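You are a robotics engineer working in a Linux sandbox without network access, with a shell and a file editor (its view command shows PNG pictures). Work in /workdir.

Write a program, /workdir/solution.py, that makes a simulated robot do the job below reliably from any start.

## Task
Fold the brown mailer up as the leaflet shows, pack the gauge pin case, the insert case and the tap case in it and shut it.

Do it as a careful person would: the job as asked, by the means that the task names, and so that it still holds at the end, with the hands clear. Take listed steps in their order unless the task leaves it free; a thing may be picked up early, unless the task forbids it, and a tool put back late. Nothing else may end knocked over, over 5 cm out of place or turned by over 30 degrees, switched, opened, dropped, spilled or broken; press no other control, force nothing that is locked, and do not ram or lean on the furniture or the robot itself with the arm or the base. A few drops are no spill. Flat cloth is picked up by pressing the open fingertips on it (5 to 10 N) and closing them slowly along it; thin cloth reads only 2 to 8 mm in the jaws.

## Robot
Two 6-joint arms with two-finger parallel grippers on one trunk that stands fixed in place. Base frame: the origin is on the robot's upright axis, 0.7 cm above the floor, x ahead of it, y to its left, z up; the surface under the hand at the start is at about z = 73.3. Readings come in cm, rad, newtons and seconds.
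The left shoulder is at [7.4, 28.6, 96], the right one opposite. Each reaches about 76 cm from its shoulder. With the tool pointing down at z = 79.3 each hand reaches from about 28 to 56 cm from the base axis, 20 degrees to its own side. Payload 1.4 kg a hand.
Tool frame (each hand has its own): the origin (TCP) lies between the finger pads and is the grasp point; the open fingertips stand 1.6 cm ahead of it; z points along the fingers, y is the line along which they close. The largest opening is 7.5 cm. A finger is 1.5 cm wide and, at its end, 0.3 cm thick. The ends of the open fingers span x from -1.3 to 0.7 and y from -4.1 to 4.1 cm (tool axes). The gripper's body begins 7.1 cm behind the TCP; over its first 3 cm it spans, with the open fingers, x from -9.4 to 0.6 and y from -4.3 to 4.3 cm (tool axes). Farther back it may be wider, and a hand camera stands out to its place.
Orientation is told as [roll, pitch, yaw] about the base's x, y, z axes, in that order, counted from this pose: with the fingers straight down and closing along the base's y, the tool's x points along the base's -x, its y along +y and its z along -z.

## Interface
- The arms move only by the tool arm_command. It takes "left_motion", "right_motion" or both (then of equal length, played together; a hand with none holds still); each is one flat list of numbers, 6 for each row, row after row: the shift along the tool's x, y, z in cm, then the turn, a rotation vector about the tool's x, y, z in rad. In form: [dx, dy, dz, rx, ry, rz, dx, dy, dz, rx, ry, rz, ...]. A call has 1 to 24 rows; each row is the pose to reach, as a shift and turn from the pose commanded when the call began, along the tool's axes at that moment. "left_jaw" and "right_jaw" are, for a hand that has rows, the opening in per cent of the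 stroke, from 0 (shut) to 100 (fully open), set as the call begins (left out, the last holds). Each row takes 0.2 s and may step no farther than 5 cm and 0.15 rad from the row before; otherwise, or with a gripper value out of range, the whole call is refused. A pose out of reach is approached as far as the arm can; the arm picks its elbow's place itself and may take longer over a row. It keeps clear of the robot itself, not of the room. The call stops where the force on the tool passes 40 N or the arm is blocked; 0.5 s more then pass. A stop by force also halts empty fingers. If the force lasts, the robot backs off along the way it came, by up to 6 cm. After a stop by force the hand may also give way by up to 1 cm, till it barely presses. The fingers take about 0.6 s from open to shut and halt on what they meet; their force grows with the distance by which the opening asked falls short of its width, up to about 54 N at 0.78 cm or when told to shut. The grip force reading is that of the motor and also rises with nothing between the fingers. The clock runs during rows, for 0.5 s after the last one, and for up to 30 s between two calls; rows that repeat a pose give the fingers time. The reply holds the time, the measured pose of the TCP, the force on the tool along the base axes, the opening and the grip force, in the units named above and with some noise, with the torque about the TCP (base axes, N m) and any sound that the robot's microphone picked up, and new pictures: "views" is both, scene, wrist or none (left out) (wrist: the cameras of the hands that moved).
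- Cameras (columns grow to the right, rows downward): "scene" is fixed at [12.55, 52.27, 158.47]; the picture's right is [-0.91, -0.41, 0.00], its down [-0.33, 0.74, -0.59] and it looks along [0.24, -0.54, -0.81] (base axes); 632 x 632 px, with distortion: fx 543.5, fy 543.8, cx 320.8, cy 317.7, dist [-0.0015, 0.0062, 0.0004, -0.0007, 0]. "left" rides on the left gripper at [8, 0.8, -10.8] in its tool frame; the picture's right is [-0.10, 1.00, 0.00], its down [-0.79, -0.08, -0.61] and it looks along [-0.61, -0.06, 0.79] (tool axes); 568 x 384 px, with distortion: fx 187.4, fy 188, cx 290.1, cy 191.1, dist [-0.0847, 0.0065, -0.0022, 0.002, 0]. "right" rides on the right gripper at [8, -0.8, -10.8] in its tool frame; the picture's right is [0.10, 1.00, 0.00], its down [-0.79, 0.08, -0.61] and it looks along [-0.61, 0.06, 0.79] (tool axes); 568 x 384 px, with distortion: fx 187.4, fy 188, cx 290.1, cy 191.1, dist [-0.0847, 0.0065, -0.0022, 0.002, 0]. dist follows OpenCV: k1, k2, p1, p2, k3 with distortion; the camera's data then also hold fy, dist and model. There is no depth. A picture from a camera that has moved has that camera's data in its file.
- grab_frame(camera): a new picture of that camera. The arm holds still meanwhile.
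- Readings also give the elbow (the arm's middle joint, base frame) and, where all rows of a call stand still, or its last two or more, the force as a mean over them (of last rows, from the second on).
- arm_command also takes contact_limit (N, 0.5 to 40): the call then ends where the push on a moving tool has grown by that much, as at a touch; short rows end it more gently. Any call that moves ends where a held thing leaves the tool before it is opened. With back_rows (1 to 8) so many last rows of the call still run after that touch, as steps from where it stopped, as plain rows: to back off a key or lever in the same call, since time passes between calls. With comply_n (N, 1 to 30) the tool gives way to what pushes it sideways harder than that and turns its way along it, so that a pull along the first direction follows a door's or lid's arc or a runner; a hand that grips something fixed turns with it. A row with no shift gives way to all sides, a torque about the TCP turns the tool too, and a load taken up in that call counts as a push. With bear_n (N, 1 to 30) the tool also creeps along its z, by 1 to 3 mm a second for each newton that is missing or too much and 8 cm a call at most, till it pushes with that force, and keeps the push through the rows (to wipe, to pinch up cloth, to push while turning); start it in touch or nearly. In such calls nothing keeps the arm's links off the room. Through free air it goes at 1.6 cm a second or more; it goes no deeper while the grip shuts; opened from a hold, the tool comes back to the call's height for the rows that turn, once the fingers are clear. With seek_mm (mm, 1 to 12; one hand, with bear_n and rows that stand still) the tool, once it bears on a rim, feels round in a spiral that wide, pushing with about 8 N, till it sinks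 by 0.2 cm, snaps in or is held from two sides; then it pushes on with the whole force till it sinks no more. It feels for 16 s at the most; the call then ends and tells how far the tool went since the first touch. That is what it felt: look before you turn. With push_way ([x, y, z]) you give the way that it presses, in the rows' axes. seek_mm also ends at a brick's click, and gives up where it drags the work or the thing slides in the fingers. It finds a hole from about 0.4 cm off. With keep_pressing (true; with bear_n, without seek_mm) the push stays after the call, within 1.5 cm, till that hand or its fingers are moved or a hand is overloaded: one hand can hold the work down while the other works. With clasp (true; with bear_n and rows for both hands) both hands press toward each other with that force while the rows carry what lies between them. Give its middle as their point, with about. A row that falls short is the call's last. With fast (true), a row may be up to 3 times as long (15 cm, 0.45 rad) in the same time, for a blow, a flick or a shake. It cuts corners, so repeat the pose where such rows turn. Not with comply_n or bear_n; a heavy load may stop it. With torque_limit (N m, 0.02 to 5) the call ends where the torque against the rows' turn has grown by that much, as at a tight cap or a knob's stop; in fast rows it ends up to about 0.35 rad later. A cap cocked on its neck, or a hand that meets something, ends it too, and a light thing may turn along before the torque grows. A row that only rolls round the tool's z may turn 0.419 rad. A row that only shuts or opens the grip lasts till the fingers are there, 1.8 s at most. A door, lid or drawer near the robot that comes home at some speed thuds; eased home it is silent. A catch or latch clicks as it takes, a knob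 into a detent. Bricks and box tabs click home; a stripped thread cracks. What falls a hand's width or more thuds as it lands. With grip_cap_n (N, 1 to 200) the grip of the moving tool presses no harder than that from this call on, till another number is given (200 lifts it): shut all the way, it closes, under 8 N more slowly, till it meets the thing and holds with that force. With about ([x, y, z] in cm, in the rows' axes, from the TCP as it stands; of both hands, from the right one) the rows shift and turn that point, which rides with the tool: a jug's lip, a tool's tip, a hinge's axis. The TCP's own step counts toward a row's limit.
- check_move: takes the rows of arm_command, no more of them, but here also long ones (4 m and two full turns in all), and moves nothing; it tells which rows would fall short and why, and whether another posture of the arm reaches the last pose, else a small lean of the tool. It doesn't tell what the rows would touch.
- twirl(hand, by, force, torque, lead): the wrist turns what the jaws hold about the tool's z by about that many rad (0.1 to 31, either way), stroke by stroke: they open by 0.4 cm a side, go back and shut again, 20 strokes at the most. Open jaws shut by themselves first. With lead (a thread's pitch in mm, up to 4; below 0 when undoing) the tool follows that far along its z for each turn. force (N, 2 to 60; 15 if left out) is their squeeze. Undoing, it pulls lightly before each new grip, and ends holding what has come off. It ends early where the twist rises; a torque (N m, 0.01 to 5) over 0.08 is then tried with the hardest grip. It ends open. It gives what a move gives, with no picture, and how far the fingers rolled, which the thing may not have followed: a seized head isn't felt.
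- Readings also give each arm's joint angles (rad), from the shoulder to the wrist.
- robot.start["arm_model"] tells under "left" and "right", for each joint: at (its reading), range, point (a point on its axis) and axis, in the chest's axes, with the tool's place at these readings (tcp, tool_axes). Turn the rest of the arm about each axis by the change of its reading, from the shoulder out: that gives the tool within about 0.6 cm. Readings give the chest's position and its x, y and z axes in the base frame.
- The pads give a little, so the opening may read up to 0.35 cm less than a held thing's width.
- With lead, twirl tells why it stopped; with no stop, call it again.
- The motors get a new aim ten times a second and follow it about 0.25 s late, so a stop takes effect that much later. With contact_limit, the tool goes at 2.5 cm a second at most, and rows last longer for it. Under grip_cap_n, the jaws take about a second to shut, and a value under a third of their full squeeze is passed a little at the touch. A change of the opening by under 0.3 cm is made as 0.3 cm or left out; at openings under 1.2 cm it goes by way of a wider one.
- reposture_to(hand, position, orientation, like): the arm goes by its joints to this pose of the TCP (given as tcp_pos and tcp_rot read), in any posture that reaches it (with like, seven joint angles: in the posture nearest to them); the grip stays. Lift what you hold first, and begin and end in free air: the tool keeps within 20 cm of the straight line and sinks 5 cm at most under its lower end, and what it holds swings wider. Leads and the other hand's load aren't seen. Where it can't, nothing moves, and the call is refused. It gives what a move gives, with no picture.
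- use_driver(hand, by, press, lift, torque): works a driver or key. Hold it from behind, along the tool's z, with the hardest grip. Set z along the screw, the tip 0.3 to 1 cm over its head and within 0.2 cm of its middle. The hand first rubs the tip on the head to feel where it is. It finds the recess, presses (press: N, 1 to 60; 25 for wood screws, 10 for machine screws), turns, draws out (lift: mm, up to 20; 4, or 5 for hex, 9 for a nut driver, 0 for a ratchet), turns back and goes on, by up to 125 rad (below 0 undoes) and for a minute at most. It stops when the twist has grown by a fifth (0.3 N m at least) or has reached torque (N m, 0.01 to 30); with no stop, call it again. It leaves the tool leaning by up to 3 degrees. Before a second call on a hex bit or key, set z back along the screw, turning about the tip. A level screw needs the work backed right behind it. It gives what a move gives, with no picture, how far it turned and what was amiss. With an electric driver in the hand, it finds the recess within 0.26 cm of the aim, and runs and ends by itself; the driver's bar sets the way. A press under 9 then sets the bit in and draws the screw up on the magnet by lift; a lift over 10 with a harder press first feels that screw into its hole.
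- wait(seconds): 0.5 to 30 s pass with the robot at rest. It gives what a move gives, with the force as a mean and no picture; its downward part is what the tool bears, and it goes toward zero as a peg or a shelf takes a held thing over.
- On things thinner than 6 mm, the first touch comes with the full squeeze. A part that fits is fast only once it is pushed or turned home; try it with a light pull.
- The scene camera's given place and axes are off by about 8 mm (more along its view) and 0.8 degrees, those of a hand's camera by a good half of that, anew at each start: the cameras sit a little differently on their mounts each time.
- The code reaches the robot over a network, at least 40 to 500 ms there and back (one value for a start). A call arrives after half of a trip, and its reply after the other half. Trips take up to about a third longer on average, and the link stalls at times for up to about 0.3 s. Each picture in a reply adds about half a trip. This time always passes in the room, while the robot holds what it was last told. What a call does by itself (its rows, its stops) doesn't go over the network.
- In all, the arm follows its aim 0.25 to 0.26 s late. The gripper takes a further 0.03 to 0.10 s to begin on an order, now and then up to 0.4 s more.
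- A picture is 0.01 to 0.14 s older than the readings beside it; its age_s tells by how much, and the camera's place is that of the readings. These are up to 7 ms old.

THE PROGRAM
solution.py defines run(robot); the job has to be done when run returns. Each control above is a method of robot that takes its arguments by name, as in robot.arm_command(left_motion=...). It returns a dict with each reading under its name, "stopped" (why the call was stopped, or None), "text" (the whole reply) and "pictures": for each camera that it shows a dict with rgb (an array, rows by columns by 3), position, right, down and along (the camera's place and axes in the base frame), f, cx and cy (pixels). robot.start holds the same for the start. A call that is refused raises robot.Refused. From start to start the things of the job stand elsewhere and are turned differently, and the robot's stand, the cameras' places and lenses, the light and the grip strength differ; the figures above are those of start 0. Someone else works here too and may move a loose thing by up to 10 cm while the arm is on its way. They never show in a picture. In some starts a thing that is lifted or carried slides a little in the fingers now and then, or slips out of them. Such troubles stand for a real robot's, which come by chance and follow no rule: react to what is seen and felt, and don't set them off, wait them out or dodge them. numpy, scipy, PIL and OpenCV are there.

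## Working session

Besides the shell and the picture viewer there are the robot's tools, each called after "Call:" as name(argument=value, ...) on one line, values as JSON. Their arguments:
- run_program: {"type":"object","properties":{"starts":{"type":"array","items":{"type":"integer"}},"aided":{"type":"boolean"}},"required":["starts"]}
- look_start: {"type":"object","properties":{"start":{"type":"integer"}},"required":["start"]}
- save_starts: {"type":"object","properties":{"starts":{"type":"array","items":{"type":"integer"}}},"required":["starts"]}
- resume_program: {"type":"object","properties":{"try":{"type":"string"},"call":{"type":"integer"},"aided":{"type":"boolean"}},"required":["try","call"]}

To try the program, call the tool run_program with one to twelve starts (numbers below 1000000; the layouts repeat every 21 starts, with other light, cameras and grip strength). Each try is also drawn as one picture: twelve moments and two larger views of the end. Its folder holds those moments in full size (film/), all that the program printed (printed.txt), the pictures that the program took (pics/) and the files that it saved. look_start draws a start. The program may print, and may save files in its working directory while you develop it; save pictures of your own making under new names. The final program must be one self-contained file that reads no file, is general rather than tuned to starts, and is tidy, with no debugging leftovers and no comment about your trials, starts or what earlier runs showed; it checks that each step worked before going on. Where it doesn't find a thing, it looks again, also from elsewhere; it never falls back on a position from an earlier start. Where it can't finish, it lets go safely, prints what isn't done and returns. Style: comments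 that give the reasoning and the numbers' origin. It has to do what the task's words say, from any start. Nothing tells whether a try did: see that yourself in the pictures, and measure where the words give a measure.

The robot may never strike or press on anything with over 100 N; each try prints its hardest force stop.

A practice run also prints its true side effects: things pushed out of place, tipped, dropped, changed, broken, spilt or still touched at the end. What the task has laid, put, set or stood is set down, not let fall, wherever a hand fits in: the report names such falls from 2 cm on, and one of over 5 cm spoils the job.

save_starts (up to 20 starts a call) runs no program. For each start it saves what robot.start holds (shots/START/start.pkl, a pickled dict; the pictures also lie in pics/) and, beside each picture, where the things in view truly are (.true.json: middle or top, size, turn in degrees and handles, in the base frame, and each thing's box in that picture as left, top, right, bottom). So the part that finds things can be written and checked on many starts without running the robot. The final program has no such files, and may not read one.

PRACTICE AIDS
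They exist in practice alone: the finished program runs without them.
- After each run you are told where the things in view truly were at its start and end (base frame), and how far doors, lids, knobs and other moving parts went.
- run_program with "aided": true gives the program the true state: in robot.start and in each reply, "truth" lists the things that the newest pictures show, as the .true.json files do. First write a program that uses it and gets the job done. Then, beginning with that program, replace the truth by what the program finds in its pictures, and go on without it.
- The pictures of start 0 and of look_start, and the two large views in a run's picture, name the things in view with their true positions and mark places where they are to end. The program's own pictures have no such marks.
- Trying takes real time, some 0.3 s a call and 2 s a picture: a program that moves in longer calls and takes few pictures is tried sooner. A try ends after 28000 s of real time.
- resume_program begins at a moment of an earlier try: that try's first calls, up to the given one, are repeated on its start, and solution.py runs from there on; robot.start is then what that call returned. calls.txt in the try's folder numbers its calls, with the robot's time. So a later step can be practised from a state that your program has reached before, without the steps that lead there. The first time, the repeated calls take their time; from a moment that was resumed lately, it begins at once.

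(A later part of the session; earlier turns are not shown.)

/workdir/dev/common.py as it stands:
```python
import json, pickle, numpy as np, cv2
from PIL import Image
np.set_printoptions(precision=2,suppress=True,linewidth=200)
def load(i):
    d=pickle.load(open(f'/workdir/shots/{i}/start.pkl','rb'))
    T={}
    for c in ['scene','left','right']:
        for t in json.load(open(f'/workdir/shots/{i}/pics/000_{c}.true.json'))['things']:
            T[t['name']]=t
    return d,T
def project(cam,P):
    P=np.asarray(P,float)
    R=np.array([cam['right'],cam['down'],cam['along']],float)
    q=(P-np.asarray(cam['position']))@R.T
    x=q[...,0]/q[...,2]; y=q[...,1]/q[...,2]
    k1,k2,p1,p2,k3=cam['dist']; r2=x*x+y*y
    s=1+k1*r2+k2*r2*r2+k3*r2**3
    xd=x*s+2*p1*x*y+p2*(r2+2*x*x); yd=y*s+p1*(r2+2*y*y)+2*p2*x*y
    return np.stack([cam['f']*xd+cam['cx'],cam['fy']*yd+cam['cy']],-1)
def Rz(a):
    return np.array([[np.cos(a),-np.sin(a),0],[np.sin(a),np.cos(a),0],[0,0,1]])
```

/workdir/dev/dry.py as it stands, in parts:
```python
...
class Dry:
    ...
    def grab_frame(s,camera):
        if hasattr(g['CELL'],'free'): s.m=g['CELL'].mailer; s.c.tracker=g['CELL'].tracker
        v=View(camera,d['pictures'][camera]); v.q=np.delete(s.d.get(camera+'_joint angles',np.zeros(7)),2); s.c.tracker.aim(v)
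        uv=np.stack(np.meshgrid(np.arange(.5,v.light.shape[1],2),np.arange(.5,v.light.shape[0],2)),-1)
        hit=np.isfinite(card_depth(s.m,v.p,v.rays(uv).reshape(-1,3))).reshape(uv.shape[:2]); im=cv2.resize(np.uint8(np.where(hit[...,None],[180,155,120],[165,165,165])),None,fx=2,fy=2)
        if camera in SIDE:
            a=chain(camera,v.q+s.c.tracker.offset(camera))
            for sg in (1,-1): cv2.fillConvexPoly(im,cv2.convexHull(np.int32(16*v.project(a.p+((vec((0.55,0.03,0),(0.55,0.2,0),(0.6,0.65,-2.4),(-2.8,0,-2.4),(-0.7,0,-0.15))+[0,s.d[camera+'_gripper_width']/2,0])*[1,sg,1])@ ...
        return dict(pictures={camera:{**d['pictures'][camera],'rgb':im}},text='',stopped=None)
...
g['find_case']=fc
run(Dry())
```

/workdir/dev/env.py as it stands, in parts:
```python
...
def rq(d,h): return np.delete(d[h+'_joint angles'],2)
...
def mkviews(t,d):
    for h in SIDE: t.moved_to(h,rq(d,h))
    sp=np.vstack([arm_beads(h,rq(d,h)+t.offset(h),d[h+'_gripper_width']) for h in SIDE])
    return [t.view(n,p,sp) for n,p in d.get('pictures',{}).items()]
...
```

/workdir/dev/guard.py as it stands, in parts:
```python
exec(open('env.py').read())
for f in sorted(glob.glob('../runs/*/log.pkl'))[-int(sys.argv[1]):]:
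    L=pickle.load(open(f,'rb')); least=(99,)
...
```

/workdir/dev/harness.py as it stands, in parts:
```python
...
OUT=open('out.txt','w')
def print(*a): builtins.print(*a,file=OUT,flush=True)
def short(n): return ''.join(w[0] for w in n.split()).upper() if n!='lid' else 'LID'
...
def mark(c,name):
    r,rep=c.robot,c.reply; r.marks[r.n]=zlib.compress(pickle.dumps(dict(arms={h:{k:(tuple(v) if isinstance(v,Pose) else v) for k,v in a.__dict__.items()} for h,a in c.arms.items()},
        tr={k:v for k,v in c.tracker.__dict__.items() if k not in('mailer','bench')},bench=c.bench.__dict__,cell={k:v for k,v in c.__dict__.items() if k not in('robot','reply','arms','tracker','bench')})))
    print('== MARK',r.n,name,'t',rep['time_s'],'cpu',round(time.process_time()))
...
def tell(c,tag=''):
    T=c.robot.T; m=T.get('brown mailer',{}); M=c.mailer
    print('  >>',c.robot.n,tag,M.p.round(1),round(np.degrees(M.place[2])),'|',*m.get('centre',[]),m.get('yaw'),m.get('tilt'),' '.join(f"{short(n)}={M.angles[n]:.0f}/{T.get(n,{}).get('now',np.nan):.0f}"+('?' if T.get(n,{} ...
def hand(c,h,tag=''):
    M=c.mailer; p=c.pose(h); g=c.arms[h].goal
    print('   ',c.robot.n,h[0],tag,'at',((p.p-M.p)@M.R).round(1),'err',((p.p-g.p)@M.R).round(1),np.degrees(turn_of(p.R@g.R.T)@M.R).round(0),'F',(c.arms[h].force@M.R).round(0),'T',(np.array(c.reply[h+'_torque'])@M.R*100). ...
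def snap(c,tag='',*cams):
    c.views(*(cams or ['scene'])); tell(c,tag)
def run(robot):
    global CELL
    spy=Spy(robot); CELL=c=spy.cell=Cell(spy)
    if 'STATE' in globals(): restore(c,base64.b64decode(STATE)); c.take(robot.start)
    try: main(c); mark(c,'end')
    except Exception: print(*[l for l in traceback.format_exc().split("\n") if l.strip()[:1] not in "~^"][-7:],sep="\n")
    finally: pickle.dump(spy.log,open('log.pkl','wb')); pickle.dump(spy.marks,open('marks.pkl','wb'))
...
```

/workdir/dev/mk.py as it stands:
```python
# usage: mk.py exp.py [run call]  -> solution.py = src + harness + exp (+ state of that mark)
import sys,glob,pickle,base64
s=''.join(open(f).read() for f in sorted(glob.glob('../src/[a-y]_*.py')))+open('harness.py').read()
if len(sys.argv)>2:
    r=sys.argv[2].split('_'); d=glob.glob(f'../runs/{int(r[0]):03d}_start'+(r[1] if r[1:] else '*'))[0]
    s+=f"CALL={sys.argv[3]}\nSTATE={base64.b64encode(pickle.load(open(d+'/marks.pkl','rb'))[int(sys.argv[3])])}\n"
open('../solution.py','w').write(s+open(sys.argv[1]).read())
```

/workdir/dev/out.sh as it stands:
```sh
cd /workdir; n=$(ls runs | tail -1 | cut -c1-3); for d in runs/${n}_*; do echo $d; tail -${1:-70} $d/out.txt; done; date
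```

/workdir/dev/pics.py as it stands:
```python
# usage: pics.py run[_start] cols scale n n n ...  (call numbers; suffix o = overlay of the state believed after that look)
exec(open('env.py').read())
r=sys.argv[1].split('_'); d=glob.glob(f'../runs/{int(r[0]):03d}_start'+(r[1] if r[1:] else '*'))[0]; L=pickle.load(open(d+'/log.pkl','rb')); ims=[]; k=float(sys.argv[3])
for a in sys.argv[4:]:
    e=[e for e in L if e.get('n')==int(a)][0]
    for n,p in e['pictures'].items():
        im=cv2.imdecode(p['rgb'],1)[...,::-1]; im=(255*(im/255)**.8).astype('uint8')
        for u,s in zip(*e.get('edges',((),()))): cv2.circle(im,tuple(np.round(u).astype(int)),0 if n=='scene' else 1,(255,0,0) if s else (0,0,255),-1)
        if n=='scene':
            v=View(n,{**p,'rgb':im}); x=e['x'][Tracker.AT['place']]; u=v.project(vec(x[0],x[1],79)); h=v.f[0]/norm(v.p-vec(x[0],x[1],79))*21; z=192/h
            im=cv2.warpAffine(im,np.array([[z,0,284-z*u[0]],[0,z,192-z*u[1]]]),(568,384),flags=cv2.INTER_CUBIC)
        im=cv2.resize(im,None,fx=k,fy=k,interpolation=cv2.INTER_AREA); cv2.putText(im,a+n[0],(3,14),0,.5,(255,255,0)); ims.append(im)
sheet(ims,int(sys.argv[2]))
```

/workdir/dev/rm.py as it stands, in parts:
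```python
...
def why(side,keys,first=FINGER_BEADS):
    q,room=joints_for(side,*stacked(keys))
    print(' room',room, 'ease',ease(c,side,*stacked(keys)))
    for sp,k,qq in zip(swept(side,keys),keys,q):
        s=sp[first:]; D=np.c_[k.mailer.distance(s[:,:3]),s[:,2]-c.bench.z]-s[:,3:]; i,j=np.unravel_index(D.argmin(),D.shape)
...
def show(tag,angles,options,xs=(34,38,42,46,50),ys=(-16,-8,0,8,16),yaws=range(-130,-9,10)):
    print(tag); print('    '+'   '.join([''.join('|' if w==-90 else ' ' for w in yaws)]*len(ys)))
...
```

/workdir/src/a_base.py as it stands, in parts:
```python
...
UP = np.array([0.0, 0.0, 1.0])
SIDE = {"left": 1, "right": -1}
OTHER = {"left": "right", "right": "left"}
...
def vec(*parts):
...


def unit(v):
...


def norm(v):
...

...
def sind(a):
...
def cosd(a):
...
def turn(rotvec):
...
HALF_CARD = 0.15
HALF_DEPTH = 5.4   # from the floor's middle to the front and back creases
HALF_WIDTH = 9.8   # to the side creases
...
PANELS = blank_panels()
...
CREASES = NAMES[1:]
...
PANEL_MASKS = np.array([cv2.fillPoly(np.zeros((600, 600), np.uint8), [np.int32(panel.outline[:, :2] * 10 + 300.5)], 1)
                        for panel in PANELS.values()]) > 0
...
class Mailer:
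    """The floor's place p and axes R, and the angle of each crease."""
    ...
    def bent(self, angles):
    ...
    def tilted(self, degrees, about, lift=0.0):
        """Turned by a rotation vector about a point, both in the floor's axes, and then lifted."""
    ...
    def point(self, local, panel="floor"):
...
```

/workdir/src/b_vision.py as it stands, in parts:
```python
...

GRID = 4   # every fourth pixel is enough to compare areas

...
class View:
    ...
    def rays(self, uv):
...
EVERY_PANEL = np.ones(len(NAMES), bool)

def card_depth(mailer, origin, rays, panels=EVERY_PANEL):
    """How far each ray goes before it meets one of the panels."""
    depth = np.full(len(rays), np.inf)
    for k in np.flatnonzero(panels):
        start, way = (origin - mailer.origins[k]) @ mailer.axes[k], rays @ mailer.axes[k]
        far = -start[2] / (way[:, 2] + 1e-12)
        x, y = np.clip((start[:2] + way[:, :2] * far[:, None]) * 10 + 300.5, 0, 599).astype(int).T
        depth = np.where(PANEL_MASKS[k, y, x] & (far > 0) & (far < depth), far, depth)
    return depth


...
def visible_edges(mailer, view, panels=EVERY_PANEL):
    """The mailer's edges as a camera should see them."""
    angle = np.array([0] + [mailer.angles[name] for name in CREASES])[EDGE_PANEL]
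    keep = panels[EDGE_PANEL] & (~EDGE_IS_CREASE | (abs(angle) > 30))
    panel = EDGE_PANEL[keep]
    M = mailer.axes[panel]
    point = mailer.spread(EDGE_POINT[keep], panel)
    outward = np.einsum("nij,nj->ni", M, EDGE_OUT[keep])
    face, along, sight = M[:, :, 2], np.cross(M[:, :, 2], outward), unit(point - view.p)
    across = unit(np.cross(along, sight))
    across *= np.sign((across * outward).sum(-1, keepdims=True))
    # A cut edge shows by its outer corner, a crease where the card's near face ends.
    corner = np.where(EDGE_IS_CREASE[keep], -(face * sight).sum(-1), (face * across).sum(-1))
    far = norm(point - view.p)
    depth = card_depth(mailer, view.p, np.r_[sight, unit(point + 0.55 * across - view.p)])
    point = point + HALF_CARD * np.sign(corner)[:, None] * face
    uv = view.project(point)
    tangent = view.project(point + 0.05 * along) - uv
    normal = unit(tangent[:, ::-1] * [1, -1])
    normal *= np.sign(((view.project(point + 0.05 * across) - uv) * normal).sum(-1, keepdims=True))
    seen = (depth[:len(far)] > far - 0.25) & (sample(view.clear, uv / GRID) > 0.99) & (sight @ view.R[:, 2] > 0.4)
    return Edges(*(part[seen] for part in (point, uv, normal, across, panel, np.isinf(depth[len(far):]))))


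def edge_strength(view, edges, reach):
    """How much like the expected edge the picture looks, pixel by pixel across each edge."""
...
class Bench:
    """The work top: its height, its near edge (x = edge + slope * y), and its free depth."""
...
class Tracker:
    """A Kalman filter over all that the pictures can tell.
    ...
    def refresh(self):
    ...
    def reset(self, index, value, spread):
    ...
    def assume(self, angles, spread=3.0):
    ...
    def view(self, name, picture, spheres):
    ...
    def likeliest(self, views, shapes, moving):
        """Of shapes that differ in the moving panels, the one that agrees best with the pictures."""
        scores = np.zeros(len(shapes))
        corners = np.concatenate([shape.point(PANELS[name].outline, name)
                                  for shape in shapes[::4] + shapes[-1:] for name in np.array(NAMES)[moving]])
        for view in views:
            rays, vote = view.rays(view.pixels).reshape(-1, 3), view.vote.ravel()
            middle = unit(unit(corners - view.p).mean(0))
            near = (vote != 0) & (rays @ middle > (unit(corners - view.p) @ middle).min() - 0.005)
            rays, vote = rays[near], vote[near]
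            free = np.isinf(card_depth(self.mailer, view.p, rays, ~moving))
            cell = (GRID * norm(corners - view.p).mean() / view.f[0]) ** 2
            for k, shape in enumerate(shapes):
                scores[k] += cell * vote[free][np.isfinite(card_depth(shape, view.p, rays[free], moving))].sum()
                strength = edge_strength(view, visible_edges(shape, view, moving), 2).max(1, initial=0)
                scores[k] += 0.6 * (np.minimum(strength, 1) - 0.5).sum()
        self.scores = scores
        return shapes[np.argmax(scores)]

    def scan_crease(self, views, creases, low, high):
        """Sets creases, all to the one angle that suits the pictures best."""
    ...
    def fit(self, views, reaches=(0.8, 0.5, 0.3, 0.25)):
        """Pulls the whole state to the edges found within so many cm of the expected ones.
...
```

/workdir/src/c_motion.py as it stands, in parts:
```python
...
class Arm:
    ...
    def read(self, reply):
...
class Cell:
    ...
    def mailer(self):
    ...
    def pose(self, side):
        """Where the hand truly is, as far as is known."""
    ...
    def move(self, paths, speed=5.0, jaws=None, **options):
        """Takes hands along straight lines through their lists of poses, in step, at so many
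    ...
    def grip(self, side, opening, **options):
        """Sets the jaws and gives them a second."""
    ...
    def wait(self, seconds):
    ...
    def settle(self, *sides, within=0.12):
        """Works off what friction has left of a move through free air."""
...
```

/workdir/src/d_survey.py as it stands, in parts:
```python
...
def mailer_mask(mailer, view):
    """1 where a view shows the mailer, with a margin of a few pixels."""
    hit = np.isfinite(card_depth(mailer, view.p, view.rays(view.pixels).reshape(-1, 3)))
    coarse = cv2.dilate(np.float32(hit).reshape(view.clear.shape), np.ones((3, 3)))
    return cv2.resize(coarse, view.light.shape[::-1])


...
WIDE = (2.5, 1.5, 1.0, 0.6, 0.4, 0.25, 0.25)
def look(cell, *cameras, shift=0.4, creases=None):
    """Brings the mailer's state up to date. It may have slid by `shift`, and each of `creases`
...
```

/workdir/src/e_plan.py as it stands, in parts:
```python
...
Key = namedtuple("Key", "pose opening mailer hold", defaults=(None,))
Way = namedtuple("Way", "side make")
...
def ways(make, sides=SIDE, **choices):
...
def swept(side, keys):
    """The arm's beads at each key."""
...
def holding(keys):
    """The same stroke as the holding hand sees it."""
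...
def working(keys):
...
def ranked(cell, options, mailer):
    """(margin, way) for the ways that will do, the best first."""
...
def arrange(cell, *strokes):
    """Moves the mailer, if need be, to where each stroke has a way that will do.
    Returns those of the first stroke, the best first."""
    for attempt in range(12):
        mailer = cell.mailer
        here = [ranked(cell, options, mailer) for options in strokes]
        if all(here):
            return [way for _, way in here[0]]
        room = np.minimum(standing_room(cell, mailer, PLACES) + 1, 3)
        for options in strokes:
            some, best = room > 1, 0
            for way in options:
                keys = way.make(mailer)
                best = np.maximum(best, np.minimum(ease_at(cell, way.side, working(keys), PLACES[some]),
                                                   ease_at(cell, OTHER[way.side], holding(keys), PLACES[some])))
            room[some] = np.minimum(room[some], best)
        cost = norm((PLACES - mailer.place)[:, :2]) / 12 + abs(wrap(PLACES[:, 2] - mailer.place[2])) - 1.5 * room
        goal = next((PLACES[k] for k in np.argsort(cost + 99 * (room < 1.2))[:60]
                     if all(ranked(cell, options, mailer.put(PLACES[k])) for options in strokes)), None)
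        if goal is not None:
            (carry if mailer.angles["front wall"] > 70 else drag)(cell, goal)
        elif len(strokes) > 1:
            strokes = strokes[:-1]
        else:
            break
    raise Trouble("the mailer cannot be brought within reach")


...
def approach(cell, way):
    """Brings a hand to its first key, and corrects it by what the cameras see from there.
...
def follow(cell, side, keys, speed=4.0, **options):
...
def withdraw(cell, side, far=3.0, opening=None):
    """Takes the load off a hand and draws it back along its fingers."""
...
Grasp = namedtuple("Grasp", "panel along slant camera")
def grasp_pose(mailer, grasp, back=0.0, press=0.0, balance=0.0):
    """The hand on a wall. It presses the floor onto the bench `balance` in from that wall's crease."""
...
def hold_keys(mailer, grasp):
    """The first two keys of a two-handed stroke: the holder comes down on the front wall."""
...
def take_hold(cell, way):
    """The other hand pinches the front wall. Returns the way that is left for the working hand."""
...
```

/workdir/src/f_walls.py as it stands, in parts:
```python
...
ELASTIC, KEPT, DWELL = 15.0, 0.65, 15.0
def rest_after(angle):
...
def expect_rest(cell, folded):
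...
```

View /workdir/tmp/a.png

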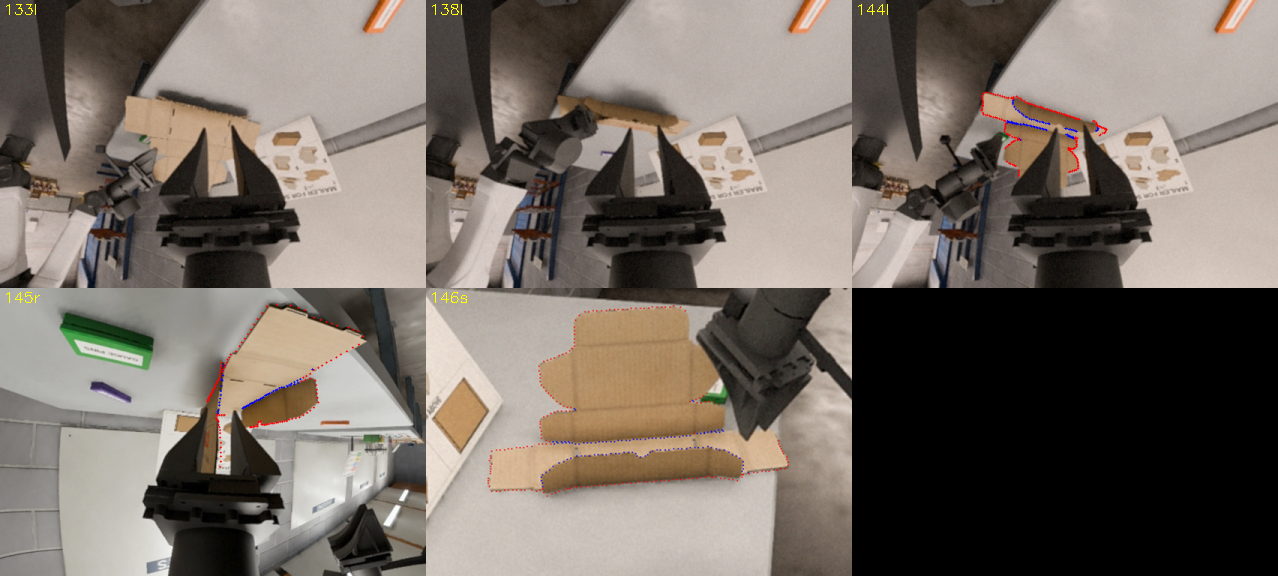

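```bash
cd /workdir
cat > src/g_sides.py <<'E'


# ------------------------------------------------------------------ the ears and side walls

def holds(side):
    """Where the other hand may hold the front wall, well away from the working one."""
    s = SIDE[side]
    return [Grasp("front wall", 5.0 * s, slant, camera * s) for slant, camera in ((60, 1), (45, 1), (110, -1))]


def sided_ways(make, side, **choices):
    return ways(partial(make, side=side), [side], **choices)


def hem_keys(mailer, flap, at, fingers, camera, reach, top):
    """Folds a flap far over with no load on the rest of the mailer. With the jaws open, one finger
    sweeps it past the upright, `reach` from its crease, and moves in over it; the jaws then shut on
    flap and parent, till the flap stands at `top` degrees. `at` is a point of the crease."""
    parent, outward = PANELS[flap][:2]
    opening, inward = reach + 2.0, reach - 0.6
    gap = inward * np.tan(np.radians(180 - top)) + 2 * HALF_CARD
    start = mailer.angles[flap]

    def key(out, over, angle, jaws=opening, back=0.0):
        """out and over place the leading finger's pad, at the corner that is 0.35 ahead of its tip."""
        tip = at + (out + 0.35) * outward + (over - jaws / 2) * UP - back * unit(fingers)
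        return Key(mailer.pose(tip, fingers, camera, panel=parent), jaws, mailer.bent({flap: angle}))

    behind = min(5 * sind(start), reach * sind(start), 0) - 1.4
    keys = [key(reach, behind, start, back=3), key(reach, behind, start)]
    keys += [key(reach * cosd(angle), reach * sind(angle) - 0.4, max(angle, start)) for angle in (30, 60, 90)]
    return keys + [key(-inward, reach - 0.4, 130), key(-inward, gap - HALF_CARD, top, gap),
                   key(-inward, reach - 0.4, 130), key(2.5, reach - 0.4, rest_after(top))]


def hem(cell, way):
    side = way.side
    keys = approach(cell, way)
    follow(cell, side, keys[1:-3])
    cell.settle(side, within=0.25); hand(cell,side,'over'); snap(cell,'over',side)
    follow(cell, side, keys[-3:-2], 1, jaws={side: keys[-3].opening}, grip_cap_n=15)
    cell.wait(DWELL); hand(cell,side,'squeezed'); snap(cell,'squeezed',side)
    follow(cell, side, keys[-2:], 6, jaws={side: keys[-1].opening})
    expect_rest(cell, keys[-3].mailer)


def with_hold(keys, mailer, held):
    return hold_keys(mailer, held) + [key._replace(hold=grasp_pose(key.mailer, held)) for key in keys]


def ear_keys(mailer, side, wall, slant, camera, held):
    s, outward = SIDE[side], PANELS[wall + " wall"].outward
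    fingers = s * cosd(slant) * vec(1, 0, 0) - sind(slant) * outward
    return with_hold(hem_keys(mailer, f"{side} {wall} ear", vec(-9.5 * s, 0, 0) + (HALF_DEPTH + 2.8) * outward,
                              fingers, camera * outward, 3.3, 151), mailer, held)


def ear_ways(side, wall):
    return sided_ways(partial(ear_keys, wall=wall), side, camera=(1, -1), slant=(40, 50), held=holds(side))


def side_keys(mailer, side, lean, held):
    """The holder rolls the mailer so that a finger gets under the inner wall. That finger lifts the
    outer wall against the ears, rolls the inner wall over them and pushes it down; the jaws then
    squeeze the two walls together."""
    s = SIDE[side]
    names = [f"{side} {name}" for name in ("outer wall", "wall top", "inner wall")]

    def key(shape, tip, steep, opening=0.0):
        """The tip is that of the leading finger."""
        fingers = cosd(lean) * vec(s * cosd(steep), 0, -sind(steep)) + vec(0, sind(lean), 0)
        return Key(mailer.pose(tip - [s * opening / 2, 0, 0], fingers, (0, -1, 0)), opening, shape)

    def pushing(outer, roll, steep, opening=0.0):
        shape = mailer.bent(dict(zip(names, (outer, roll / 2, roll / 2))))
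        return key(shape, (shape.point((-19.3 * s, -1, -0.4), names[2]) - mailer.p) @ mailer.R, steep, opening)

    rolled = mailer.tilted((0, 9 * s, 0), (HALF_WIDTH * s, 0, 0))
    done = mailer.bent(dict.fromkeys(names, 90))
    keys = [key(rolled, vec(-24.5 * s, -1, 1.8), 38), key(rolled, vec(-19 * s, -1, 1.3), 38)]
    keys += [pushing(outer, outer / 3, max(38, 0.9 * outer)) for outer in (18, 36, 54, 72, 90)]
    keys += [pushing(90, roll, 90, 6.5) for roll in (70, 95, 120)]
    keys += [key(done, vec(s * (opening / 2 - 9.45), -1, z), 90, opening) for z, opening in ((1.8, 6.5), (8.5, 3.0))]
    return with_hold(keys, mailer, held)


def side_ways(side):
    return sided_ways(side_keys, side, lean=(25, 35), held=holds(side))


def later_strokes():
    return [options for side in SIDE for options in (ear_ways(side, "front"), ear_ways(side, "back"), side_ways(side))]


def let_go(cell, side):
    withdraw(cell, side, 4, 2.6)


def fold_ear(cell, side, wall):
    way = arrange(cell, ear_ways(side, wall), *later_strokes())[0]; print('  ear',side,way.make.keywords)
    hem(cell, take_hold(cell, way))
    let_go(cell, OTHER[side])
    cell.tracker.assume({name: cell.mailer.angles[name] for name in ("front wall", "back wall")})
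    look(cell, shift=1.5, creases={f"{side} {wall} ear": (-20, 120)}); tell(cell,f'{cell.match:.2f}')


def fold_side(cell, side):
    way = arrange(cell, side_ways(side))[0]; print('  side',side,way.make.keywords)
    holder = OTHER[side]
    keys = take_hold(cell, way).make(cell.mailer)
    approach(cell, Way(side, lambda mailer: keys))
    follow(cell, holder, holding(keys)[:1])
    cell.settle(holder, within=0.2); snap(cell,'rolled',side)
    follow(cell, side, keys[1:2])
    cell.move({side: [keys[2].pose], holder: [keys[2].hold]}, 4); hand(cell,side); snap(cell,'under',side)
    follow(cell, side, keys[3:7]); hand(cell,side); snap(cell,'up',side)
    follow(cell, side, keys[7:8], 8, jaws={side: keys[7].opening}); hand(cell,side); snap(cell,'open',side)
    follow(cell, side, keys[8:-2]); hand(cell,side); snap(cell,'rolled',side)
    follow(cell, side, keys[-2:-1]); hand(cell,side); snap(cell,'down',side)
    for cap in (10,20,35):
        cell.grip(side, 0, grip_cap_n=cap); hand(cell,side); snap(cell,f'squeezed {cap}',side)
    cell.grip(side, keys[-1].opening); snap(cell,'loose',side)
    follow(cell, side, keys[-1:])
    let_go(cell, holder)
    cell.tracker.assume({name: keys[-1].mailer.angles[name] for name in CREASES if "wall" in name})
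    look(cell, shift=1.5); tell(cell,f'{cell.match:.2f}')
E
cd dev && cat > t.py <<'E'
exec(open('rm.py').read())
kw=dict(xs=(34,38,42,46,50),ys=(-8,0,8),yaws=range(-120,-59,10))
A={'front wall':84,'back wall':88}
show('fe',A,ear_ways('left','front'),**kw)
show('be',A,ear_ways('left','back'),**kw)
A.update({n:88 for n in CREASES if 'ear' in n})
show('side',A,side_ways('left'),**kw)
E
python t.py
```

```text
fe
       |         |         |   
 34 .131...   .131...   .131...
 38 23332..   23332..   23331..
 42 3333320   3333320   233331.
 46 3333332   3333332   1333332
 50 1333333   .333333   .333332
be
       |         |         |   
 34 .11....   .111...   ..1110.
 38 ..1....   ..11...   ..1110.
 42 ..1....   ..010..   ...110.
 46 ...0...   ...10..   ...010.
 50 ...0...   ....0..   ....10.
side
       |         |         |   
 34 .110...   .120...   .120...
 38 11330..   13330..   13330..
 42 23333..   33333..   133330.
 46 333330.   133332.   .33333.
 50 .33331.   .33333.   .133331
```

```bash
cd /workdir/dev && cat > t.py <<'E'
exec(open('rm.py').read())
A={'front wall':84,'back wall':88}
m=Mailer(vec(42,0,74.15),turn(np.radians(-90)*UP),A)
for cam in (1,-1):
  k=ear_keys(m,'left','back',40,cam,holds('left')[0]); why('left',working(k)[:7]); print([round(g,1) for g in map(gap_between, swept('left',k[2:]), swept('right',holding(k[2:])))])
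E
python t.py | sed 's/np.float64//g'
```

```text
 room [0.56 0.49 0.47 0.42 0.36 0.26 0.26] ease 2.613123406365052
   [-3. 63. 74. 49. 40. 86.] 2.9 37 bench 9.6
   [ 0. 64. 76. 42. 40. 90.] 1.0 37 bench 9.3
   [ 1. 59. 87. 35. 40. 91.] 1.1 37 bench 10.2
   [ 2. 57. 92. 31. 40. 94.] 1.1 37 bench 10.6
   [ 5. 56. 94. 26. 40. 97.] 1.0 41 left inner wall 10.7
   [  8.  55.  95.  22.  40. 103.] 0.4 38 left lid wing 10.8
   [  8.  55.  97.  21.  40. 103.] 0.5 38 left lid wing 10.9
[(21.1), (20.3), (18.5), (17.1), (15.7), (13.6), (13.4), (13.6), (17.5)]
 room [0.6  0.67 0.67 0.67 0.68 0.7  0.7 ] ease 6.031322881004584
   [  4.  53.  76.  48.  40. -83.] 3.6 37 left lid wing 11.2
   [  7.  54.  78.  41.  40. -79.] 0.6 37 left lid wing 10.9
   [  8.  49.  89.  35.  40. -77.] 0.6 41 left lid wing 11.8
   [ 10.  47.  93.  31.  41. -75.] -0.4 41 left lid wing 12.1
   [ 12.  46.  95.  27.  41. -71.] -1.4 40 left lid wing 12.2
   [ 16.  46.  94.  23.  42. -66.] -3.0 46 left lid wing 12.1
   [ 16.  45.  96.  22.  42. -66.] -2.6 46 left lid wing 12.3
[(18.0), (16.2), (14.3), (12.7), (11.0), (8.9), (9.6), (8.9), (13.2)]
```

```bash
cd /workdir/dev && cat > x8.py <<'E'
def main(c):
    for side in SIDE:
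        for wall in ('front','back'):
            if c.mailer.angles[f'{side} {wall} ear']<70: fold_ear(c,side,wall); mark(c,'ear')
    for side in SIDE:
        if c.mailer.angles[f'{side} inner wall']<70: fold_side(c,side); mark(c,'side')
E
python mk.py x8.py 28_3 146; time python dry.py 3; grep -v " at \[" ../tmp/out.txt | grep -v ">>" | cut -c1-150
```

```text
  carry right {'slant': 75, 'along': 4, 'camera': 1} [ 44.    -4.   -90.01] goal [ 44.    -4.   -90.01]
  ear left {'wall': 'front', 'side': 'left', 'camera': -1, 'slant': 40, 'held': Grasp(panel='front wall', along=5.0, slant=60, camera=1)}
== MARK 192 ear t 58.3 cpu 9
  ear left {'wall': 'back', 'side': 'left', 'camera': 1, 'slant': 40, 'held': Grasp(panel='front wall', along=5.0, slant=60, camera=1)}
== MARK 224 ear t 92.70000000000002 cpu 12
  carry left {'slant': 75, 'along': -4, 'camera': -1} [ 44.    -4.   -90.01] goal [ 44.    -4.   -90.01]
  ear right {'wall': 'front', 'side': 'right', 'camera': 1, 'slant': 50, 'held': Grasp(panel='front wall', along=-5.0, slant=60, camera=-1)}
== MARK 272 ear t 148.50000000000003 cpu 21
  ear right {'wall': 'back', 'side': 'right', 'camera': 1, 'slant': 40, 'held': Grasp(panel='front wall', along=-5.0, slant=60, camera=-1)}
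== MARK 303 ear t 182.80000000000004 cpu 24
  side left {'side': 'left', 'lean': 35, 'held': Grasp(panel='front wall', along=5.0, slant=45, camera=1)}
== MARK 350 side t 235.0000000000001 cpu 26
  side right {'side': 'right', 'lean': 35, 'held': Grasp(panel='front wall', along=-5.0, slant=45, camera=-1)}
== MARK 396 side t 282.70000000000016 cpu 29
== MARK 396 end t 282.70000000000016 cpu 29
real	0m24.611s
user	0m28.543s
sys	0m0.436s
```

```bash
cd /workdir && python - <<'E'
f=open('src/e_plan.py').read()
f=f.replace('''    """Moves the mailer, if need be, to where each stroke has a way that will do.
    Returns those of the first stroke, the best first."""''','''    """The ways that will do for the first stroke, the best first. If there is none, the mailer
    is moved, to a place that suits the other strokes as well if that can be."""''')
f=f.replace('''        here = [ranked(cell, options, mailer) for options in strokes]
        if all(here):
            return [way for _, way in here[0]]
''','''        here = ranked(cell, strokes[0], mailer)
        if here:
            return [way for _, way in here]
''')
open('src/e_plan.py','w').write(f)
E
cd dev; python mk.py x8.py 28_3 146
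```

```text
(no output)
```

Call:
resume_program(try="028_start3", call=146, aided=true)

```text
start 3: the program crashed; ended at 573 s after 199 calls; force stops 0; side effects: none; picture: runs/029_start3/film.png
truly, at the start (base frame, cm): brown mailer middle [42.0, 0.8, 74.2], turned -110.0 degrees; gauge pin case middle [44.8, -24.6, 74.9], turned -126.0 degrees; brown mailer inside top [42.4, 0.6, 74.4], turned -110.0 degrees; insert case middle [55.7, 45.8, 74.9], turned -39.0 degrees; tap case middle [61.0, -29.6, 74.9], turned -155.0 degrees; brown mailer front wall middle [34.2, 3.6, 74.2], turned to 0.0 degrees (shut 90.0, open 0.0); brown mailer left front ear middle [38.4, 14.7, 74.2], turned to -0.0 degrees (shut 90.0, open 0.0); brown mailer right front ear middle [30.3, -7.6, 74.2], turned to -0.0 degrees (shut 90.0, open 0.0); brown mailer left outer wall middle [46.4, 12.8, 74.2], turned to -0.0 degrees (shut 90.0, open 0.0); brown mailer left wall top middle [47.5, 15.8, 74.2], turned to 0.0 degrees (shut 90.0, open 0.0); brown mailer right outer wall middle [37.7, -11.2, 74.2], turned to -0.0 degrees (shut 90.0, open 0.0); brown mailer left inner wall middle [48.6, 18.8, 74.2], turned to 0.0 degrees (shut 90.0, open 0.0); brown mailer right wall top middle [36.6, -14.3, 74.2], turned to 0.0 degrees (shut 90.0, open 0.0); brown mailer back wall middle [49.8, -2.1, 74.2], turned to -0.0 degrees (shut 90.0, open 0.0); brown mailer right inner wall middle [35.5, -17.2, 74.2], turned to 0.0 degrees (shut 90.0, open 0.0); brown mailer left back ear middle [53.7, 9.1, 74.2], turned to 0.0 degrees (shut 90.0, open 0.0)
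truly, at the end (base frame, cm): brown mailer middle [38.9, -2.6, 74.2], turned -109.0 degrees; gauge pin case middle [45.3, -29.7, 74.9], turned -161.0 degrees; brown mailer inside top [39.3, -2.8, 74.4], turned -109.0 degrees; insert case middle [55.7, 45.8, 74.9], turned -39.0 degrees; tap case middle [61.4, -30.1, 74.9], turned -158.0 degrees; brown mailer right front ear middle [32.6, -10.4, 77.2], turned to 91.1 degrees (shut 90.0, open 0.0); brown mailer right outer wall middle [34.6, -14.7, 74.2], turned to -0.0 degrees (shut 90.0, open 0.0); brown mailer right wall top middle [33.6, -17.7, 74.2], turned to 1.0 degrees (shut 90.0, open 0.0); brown mailer right back ear middle [40.1, -15.6, 77.0], turned to 1.9 degrees (shut 90.0, open 0.0); brown mailer right lid wing middle [41.0, -14.8, 85.3], turned to -5.3 degrees (shut 90.0, open 0.0); brown mailer right inner wall middle [32.5, -20.7, 74.3], turned to 0.7 degrees (shut 90.0, open 0.0); brown mailer front wall middle [33.5, -0.7, 77.1], turned to 84.3 degrees (shut 90.0, open 0.0); brown mailer back wall middle [44.1, -4.5, 77.1], turned to 87.9 degrees (shut 90.0, open 0.0); brown mailer lid middle [44.4, -4.6, 85.3], turned to -0.5 degrees (shut 90.0, open 0.0); brown mailer tuck flap middle [44.7, -4.7, 93.0], turned to -0.0 degrees (shut 90.0, open 0.0); brown mailer left front ear middle [38.9, 7.4, 77.2], turned to 89.9 degrees (shut 90.0, open 0.0)
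truly, parts that move: brown mailer front wall turns from 90 (shut) to 0 (open) degrees: 0 at the start, 0 to 88.2 on the way, 84.3 at the end; brown mailer left front ear turns from 90 (shut) to 0 (open) degrees: -0 at the start, -20.1 to 150.7 on the way, 89.9 at the end; brown mailer right front ear turns from 90 (shut) to 0 (open) degrees: -0 at the start, -20.1 to 152.7 on the way, 91.1 at the end; brown mailer left outer wall turns from 90 (shut) to 0 (open) degrees: -0 at the start, -5.3 to 1.3 on the way, 0.2 at the end; brown mailer left wall top turns from 90 (shut) to 0 (open) degrees: 0 at the start, 0 to 4 on the way, 0.9 at the end; brown mailer right outer wall turns from 90 (shut) to 0 (open) degrees: -0 at the start, -6 to 1.2 on the way, -0 at the end; brown mailer left inner wall turns from 90 (shut) to 0 (open) degrees: 0 at the start, 0 to 1 on the way, 0.9 at the end; brown mailer right wall top turns from 90 (shut) to 0 (open) degrees: 0 at the start, 0 to 4.8 on the way, 1 at the end
Traceback (most recent call last):
  File "solution.py", line 1762, in run
    try: main(c); mark(c,'end')
         ~~~~^^^
  File "solution.py", line 1785, in main
    if c.mailer.angles[f'{side} inner wall']<70: fold_side(c,side); mark(c,'side')
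                                                 ~~~~~~~~~^^^^^^^^
  File "solution.py", line 1703, in fold_side
    keys = take_hold(cell, way).make(cell.mailer)
           ~~~~~~~~~^^^^^^^^^^^
  File "solution.py", line 1325, in take_hold
    keys = approach(cell, Way(holder, lambda mailer: [key._replace(opening=2.6) for key in holding(way.make(mailer))]))
  File "solution.py", line 1270, in approach
    raise Trouble("the mailer is not where it was")
<run_path>.Trouble: the mailer is not where it was

During handling of the above exception, another exception occurred:

Traceback (most recent call last):
  File "solution.py", line 1763, in run
    except Exception: print(*[l for l in traceback.format_exc().split("\n") if l.strip()[:1] not in "~^"][-7:],sep="\n")
                      ~~~~~^^^^^^^^^^^^^^^^^^^^^^^^^^^^^^^^^^^^^^^^^^^^^^^^^^^^^^^^^^^^^^^^^^^^^^^^^^^^^^^^^^^^^^^^^^^^^
TypeError: print() got an unexpected keyword argument 'sep'
```

```bash
sh /workdir/dev/out.sh
```

```text
runs/029_start3
  carry right {'slant': 75, 'along': 4, 'camera': 1} [ 44.    -4.   -90.01] goal [ 44.    -4.   -90.01]
    161 r carried at [13.9  0.3  3.2] err [ 0.2 -0.  -0.2] [ 0. -1. -1.] F [-4. -3. -2.] T [ 9.  3. -7.] w 0.21
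  >> 167 carried 0.74 [43.9 -3.4 74.2] -90 | 44.1 -3.6 74.2 -90.0 0 FW=83/81 BW=86/86 RFE=-18/-14 RBE=-9/-9 RLW=-0/-5 LFE=-18/-15 LBE=-13/-13?
  ear left {'wall': 'front', 'side': 'left', 'camera': -1, 'slant': 40, 'held': Grasp(panel='front wall', along=5.0, slant=60, camera=1)}
    191 l over at [-7.  -5.3  2.9] err [0.2 0.2 0.1] [ 1. -0. -0.] F [-1.  1.  3.] T [3. 7. 9.] w 5.27
  >> 192 over [44.  -3.3 74.2] -90 | 44.7 -3.9 74.3 -91.0 0 FW=83/83 BW=86/85 RFE=-18/-14 RBE=-8/-9 RLW=-0/-5? LFE=-18/134 LBE=-13/-13
    194 l squeezed at [-7.2 -4.9  3. ] err [-0.1  0.1  0.2] [-0. -0. -0.] F [-1. -2.  2.] T [5. 3. 4.] w 1.76
  >> 195 squeezed [44.  -3.3 74.2] -90 | 44.5 -3.7 74.2 -91.0 0 FW=83/83 BW=86/85 RFE=-18/-14 RBE=-8/-9 RLW=-0/-5? LFE=-18/151 LBE=-13/-13
  >> 202 0.81 [44.2 -3.5 74.2] -90 | 44.5 -3.7 74.2 -91.0 0 FW=82/83 BW=85/85? RFE=-18/-14 RBE=-8/-9 RLW=-0/-5 LFE=-5/90 LBE=-13/-13
== MARK 202 ear t 337.8 cpu 6
  ear left {'wall': 'back', 'side': 'left', 'camera': 1, 'slant': 40, 'held': Grasp(panel='front wall', along=5.0, slant=60, camera=1)}
    230 l over at [-7.4  5.8  2.9] err [-0.3  0.4  0.1] [1. 0. 0.] F [-7.  7.  5.] T [  1.  40. -42.] w 5.19
  >> 231 over [44.4 -3.3 74.2] -90 | 44.0 -3.9 74.4 -90.0 1 FW=82/85 BW=85/119 RFE=-17/-14 RBE=-8/-10? RLW=-0/-5 LFE=-4/90 LBE=-14/13 LOW=0/-5 LWT=0/4
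    233 l squeezed at [-6.4  4.3  3.3] err [ 0.7 -0.6  0.5] [ 0. -1. -2.] F [-6.  8. -0.] T [  6.  41. -33.] w 1.68
  >> 234 squeezed [44.4 -3.3 74.2] -90 | 44.0 -3.9 74.4 -90.0 1 FW=82/85 BW=85/118 RFE=-17/-14 RBE=-8/-10? RLW=-0/-5 LFE=-4/90 LBE=-14/12 LOW=0/-5 LWT=0/4
  >> 241 0.74 [41.8 -2.9 74.2] -77 | 42.1 -3.1 74.2 -77.0 0 FW=84/85 BW=89/92 RFE=-17/-14 RBE=-8/-10? RLW=-0/-5 LFE=-4/90 LBE=10/3
== MARK 241 ear t 398.6 cpu 7
  ear right {'wall': 'front', 'side': 'right', 'camera': 1, 'slant': 50, 'held': Grasp(panel='front wall', along=-5.0, slant=60, camera=-1)}
    269 r over at [ 7.  -5.4  2.7] err [-0.1  0.  -0.1] [0. 0. 0.] F [ 3.  4. -3.] T [ -4. -16.  -5.] w 5.27
  >> 270 over [42.7 -3.7 74.2] -75 | 43.4 -3.3 74.3 -74.0 0 FW=84/84 BW=88/85 RFE=-17/138 RBE=-8/-10 RLW=-0/-5? LFE=-2/90 LBE=5/3
    272 r squeezed at [ 6.9 -4.9  3.2] err [-0.2  0.1  0.3] [0. 1. 0.] F [-0. -3.  2.] T [ 9. -6. -1.] w 1.74
  >> 273 squeezed [42.7 -3.7 74.2] -75 | 43.2 -3.6 74.3 -74.0 0 FW=84/84 BW=88/85 RFE=-17/153 RBE=-8/-10 RLW=-0/-5? LFE=-2/90 LBE=5/3
  >> 280 0.83 [42.8 -3.5 74.2] -74 | 43.1 -3.6 74.2 -74.0 0 FW=82/84 BW=85/85? RFE=-9/91 RBE=-8/-10 RLW=-0/-5? LFE=-2/90 LBE=5/3
== MARK 280 ear t 462.8 cpu 8
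  carry left {'slant': 75, 'along': -4, 'camera': -1} [ 42.    -4.   -90.01] goal [ 42.    -4.   -90.01]
    294 l carried at [-4.9 -5.3  3.9] err [0.3 0.2 0.5] [ 0. -1.  1.] F [5. 1. 1.] T [ 1. 13. 15.] w 0.25
  >> 300 carried 0.61 [42.5 -3.7 74.2] -89 | 42.7 -4.0 74.2 -90.0 0 FW=82/82 BW=85/83 RFE=-7/91 RBE=-8/-10? RLW=-0/-5? LFE=-1/90 LBE=4/3
  ear right {'wall': 'back', 'side': 'right', 'camera': 1, 'slant': 40, 'held': Grasp(panel='front wall', along=-5.0, slant=60, camera=-1)}
    324 r over at [7.8 6.1 3.1] err [0.6 0.7 0.3] [ 1.  0. -1.] F [8. 6. 7.] T [-2. -1. 57.] w 5.25
  >> 325 over [43.1 -3.8 74.2] -90 | 43.0 -3.7 74.5 -90.0 1 FW=82/83 BW=84/119 RFE=-7/91 RBE=-8/14 ROW=0/-6 RWT=0/5 RLW=-0/-5 LFE=-0/90 LBE=4/3?
    327 r squeezed at [6.9 4.7 2.9] err [-0.3 -0.2  0. ] [ 1. -2.  1.] F [6. 6. 2.] T [  2. -19.  26.] w 1.68
  >> 328 squeezed [43.1 -3.8 74.2] -90 | 42.9 -3.6 74.4 -90.0 1 FW=82/83 BW=84/120 RFE=-7/91 RBE=-8/12 ROW=0/-5 RWT=0/4 RLW=-0/-5 LFE=-0/90 LBE=4/3?
  >> 335 0.85 [40.2 -4.3 74.2] -101 | 40.7 -4.4 74.2 -101.0 0 FW=81/84 BW=89/91 RFE=-7/91 RLW=-0/-5 LFE=-0/90 LBE=4/-0?
== MARK 335 ear t 554.0 cpu 13
  side left {'side': 'left', 'lean': 35, 'held': Grasp(panel='front wall', along=5.0, slant=45, camera=1)}
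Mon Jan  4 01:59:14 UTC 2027
```

```bash
cd /workdir/dev && sed -i 's/^def print(\*a): builtins.print(\*a,file=OUT,flush=True)/def print(*a,**k): builtins.print(*a,file=OUT,flush=True,**k)/' harness.py && python pics.py 29_3 3 0.85 200 201 202 333 334 335
```

```text
(no output)
```

View /workdir/tmp/a.png

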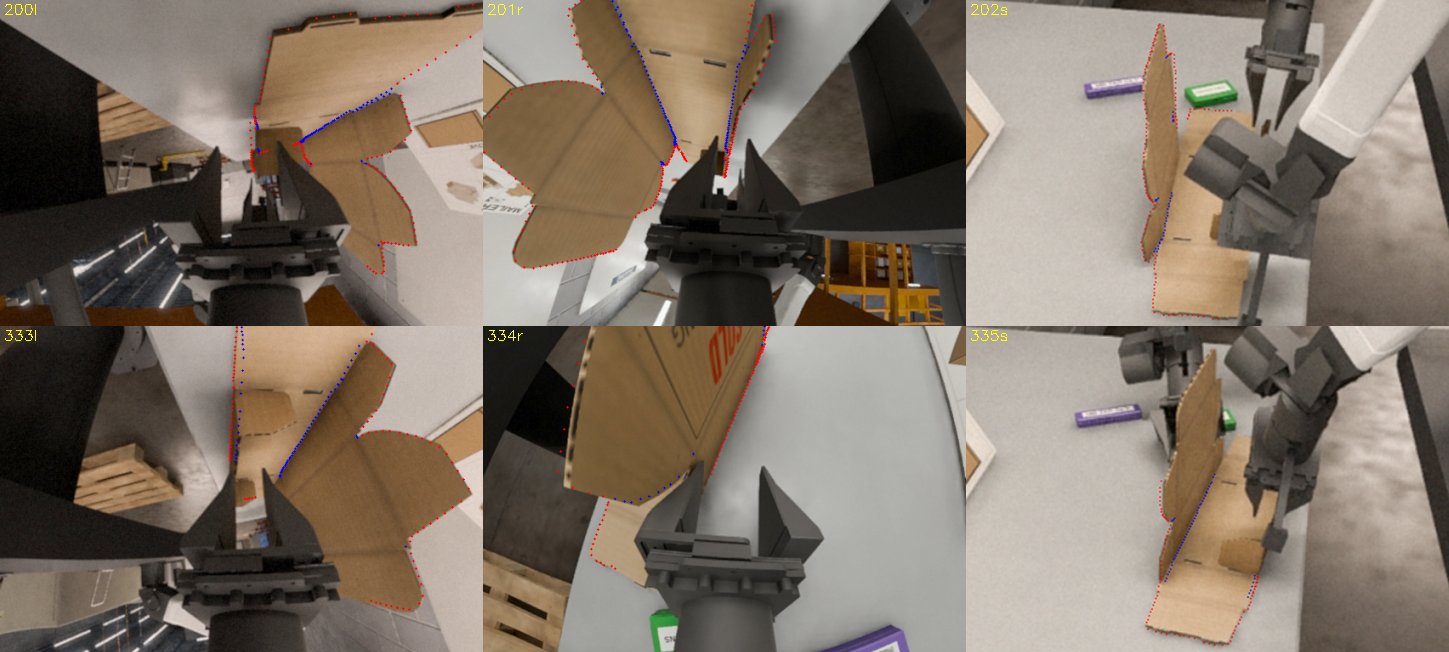

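```bash
cd /workdir && python - <<'E'
v=open('src/b_vision.py').read()
v=v.replace('''def card_depth(mailer, origin, rays, panels=EVERY_PANEL):
    """How far each ray goes before it meets one of the panels."""
    depth = np.full(len(rays), np.inf)
''','''def card_hits(mailer, origin, rays, panels=EVERY_PANEL):
    """How far each ray goes before it meets one of the panels, and which."""
    depth, panel = np.full(len(rays), np.inf), np.full(len(rays), -1)
''')
v=v.replace('''        depth = np.where(PANEL_MASKS[k, y, x] & (far > 0) & (far < depth), far, depth)
    return depth
''','''        hit = PANEL_MASKS[k, y, x] & (far > 0) & (far < depth)
        depth[hit], panel[hit] = far[hit], k
    return depth, panel
''')
v=v.replace("    depth = card_depth(mailer, view.p, np.r_[sight, unit(point + 0.55 * across - view.p)])","    depth = card_hits(mailer, view.p, np.r_[sight, unit(point + 0.55 * across - view.p)])[0]")
a=v.index("            rays, vote = rays[near], vote[near]"); b=v.index("        self.scores = scores")
v=v[:a]+'''            rays, vote, light = rays[near], vote[near], view.light[::GRID, ::GRID].ravel()[near]
            behind, steady = card_hits(self.mailer, view.p, rays, ~moving)
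            pixel = norm(corners - view.p).mean() / view.f[0]
            for k, shape in enumerate(shapes):
                # Each panel should show as card, and in one shade; its edges should show as edges.
                depth, panel = card_hits(shape, view.p, rays, moving)
                panel = np.where(depth < behind, panel, steady)
                area = vote[panel >= 0].sum()
                for index in np.unique(panel[(panel >= 0) & (vote > 0.5)]):
                    shades = light[(panel == index) & (vote > 0.5)]
                    area -= SH * np.minimum(abs(shades - np.median(shades)) / 0.25, 1).sum()
                edges = visible_edges(shape, view, moving)
                distinct = np.unique(np.int32(edges.uv * pixel / 0.5) @ [1, 9999], return_index=True)[1]
                strength = edge_strength(view, edges, int(np.clip(0.15 / pixel, 2, 4))).max(1, initial=0)[distinct]
                scores[k] += area * (GRID * pixel) ** 2 + ED * (np.minimum(strength, 1) - EB).sum()
'''+v[b:]
v=v.replace("GRID = 4 ","SH,ED,EB=0.8,0.6,0.5\nGRID = 4 ")
open('src/b_vision.py','w').write(v)
d=open('src/d_survey.py').read()
d=d.replace("hit = np.isfinite(card_depth(mailer, view.p, view.rays(view.pixels).reshape(-1, 3)))","hit = card_hits(mailer, view.p, view.rays(view.pixels).reshape(-1, 3))[1] >= 0")
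open('src/d_survey.py','w').write(d)
d=open('dev/dry.py').read()
d=d.replace("np.isfinite(card_depth(s.m,v.p,v.rays(uv).reshape(-1,3)))","np.isfinite(card_hits(s.m,v.p,v.rays(uv).reshape(-1,3))[0])")
d=d.replace("run(Dry())","g['Tracker'].scan_crease=lambda *a:None\nrun(Dry())")
open('dev/dry.py','w').write(d)
E
cd dev && cat > logs.py <<'E'
exec(open('env.py').read())
import zlib,types
sys.modules['solmod']=types.ModuleType('solmod'); sys.modules['solmod'].Case=Case
def short(n): return ''.join(w[0] for w in n.split()).upper() if n!='lid' else 'LID'
def rundir(r):
    r=r.split('_'); return glob.glob(f'/workdir/runs/{int(r[0]):03d}_start'+(r[1] if r[1:] else '*'))[0]
def looks(run,least=3):
    """yields (call, tracker at the state before the look, views, truth)"""
    d=rundir(run); L=pickle.load(open(d+'/log.pkl','rb')); M=pickle.load(open(d+'/marks.pkl','rb')); S=pickle.loads(zlib.decompress(M[min(M)]))
    T={}; grp=[]
    for e in L+[{}]:
        if 'x' in e: grp.append(e)
        elif grp:
            if len(grp)>=least:
                t=Tracker.__new__(Tracker); t.__dict__.update(S['tr']); t.bench=Bench(); t.bench.__dict__.update(S['bench']); g=grp[0]; t.x,t.P=g['x'].copy(),g['P'].copy(); t.refresh()
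                t.posture={h:rq(g,h) for h in SIDE}; V=[]
                for g in grp[:3]: V+=mkviews(t,dict(g,pictures={n:dict(p,rgb=cv2.imdecode(p['rgb'],1)[...,::-1].copy()) for n,p in g['pictures'].items()}))
                yield grp[0]['n'],t,V,T
            grp=[]
        for x in e.get('truth') or []: T[x['name'].replace('brown mailer ','')]=dict(x,n=e.get('n',0))
E
cat > scan.py <<'E'
exec(open('logs.py').read())
D=[]
for n,t,V,T in looks(sys.argv[1]):
    A={k:T[k]['now'] for k in CREASES if k in T}; t.assume(A,2); m=T['brown mailer']
    t.reset(t.AT['place'],vec(m['centre'][0]-.3,m['centre'][1]+.25,np.radians(m['yaw'])),[.3,.3,.02]); t.fit(V,WIDE[2:]); D.append((n,t,V,A,t.x.copy()))
for SH,ED,EB in eval(sys.argv[3]):
    bad=[];E=[];t0=time.time()
    for n,t,V,A,x in D:
        for k in CREASES:
            if sys.argv[2] in k:
                t.x=x.copy(); t.refresh(); t.scan_crease(V,[k],-20,120); e=t.mailer.angles[k]-A[k]; E.append(abs(e))
                if abs(e)>10: bad.append(f'{n}{short(k)}{t.mailer.angles[k]:.0f}/{A[k]:.0f}')
    print(SH,ED,EB,len(bad),len(E),np.median(E).round(1),round(time.time()-t0),*bad[:14])
E
python scan.py 29_3 ear "[(.8,.6,.5),(0,.6,.5),(.8,0,.5),(.8,.3,.5),(.8,.6,.3),(1.2,.6,.3)]"
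```

```text
0.8 0.6 0.5 2 68 1.5 9 239LBE19/3 333RBE46/2
0 0.6 0.5 4 68 1.6 10 200LFE76/90 239LBE19/3 333RFE76/91 333RBE46/2
0.8 0 0.5 4 68 1.6 9 239RFE13/-14 239LBE34/3 333RFE115/91 333RBE43/2
0.8 0.3 0.5 3 68 1.6 9 239RFE4/-14 239LBE31/3 333RBE43/2
0.8 0.6 0.3 2 68 1.5 9 239LBE34/3 333RBE46/2
1.2 0.6 0.3 3 68 1.8 9 239RFE4/-14 239LBE34/3 333RBE46/2
```

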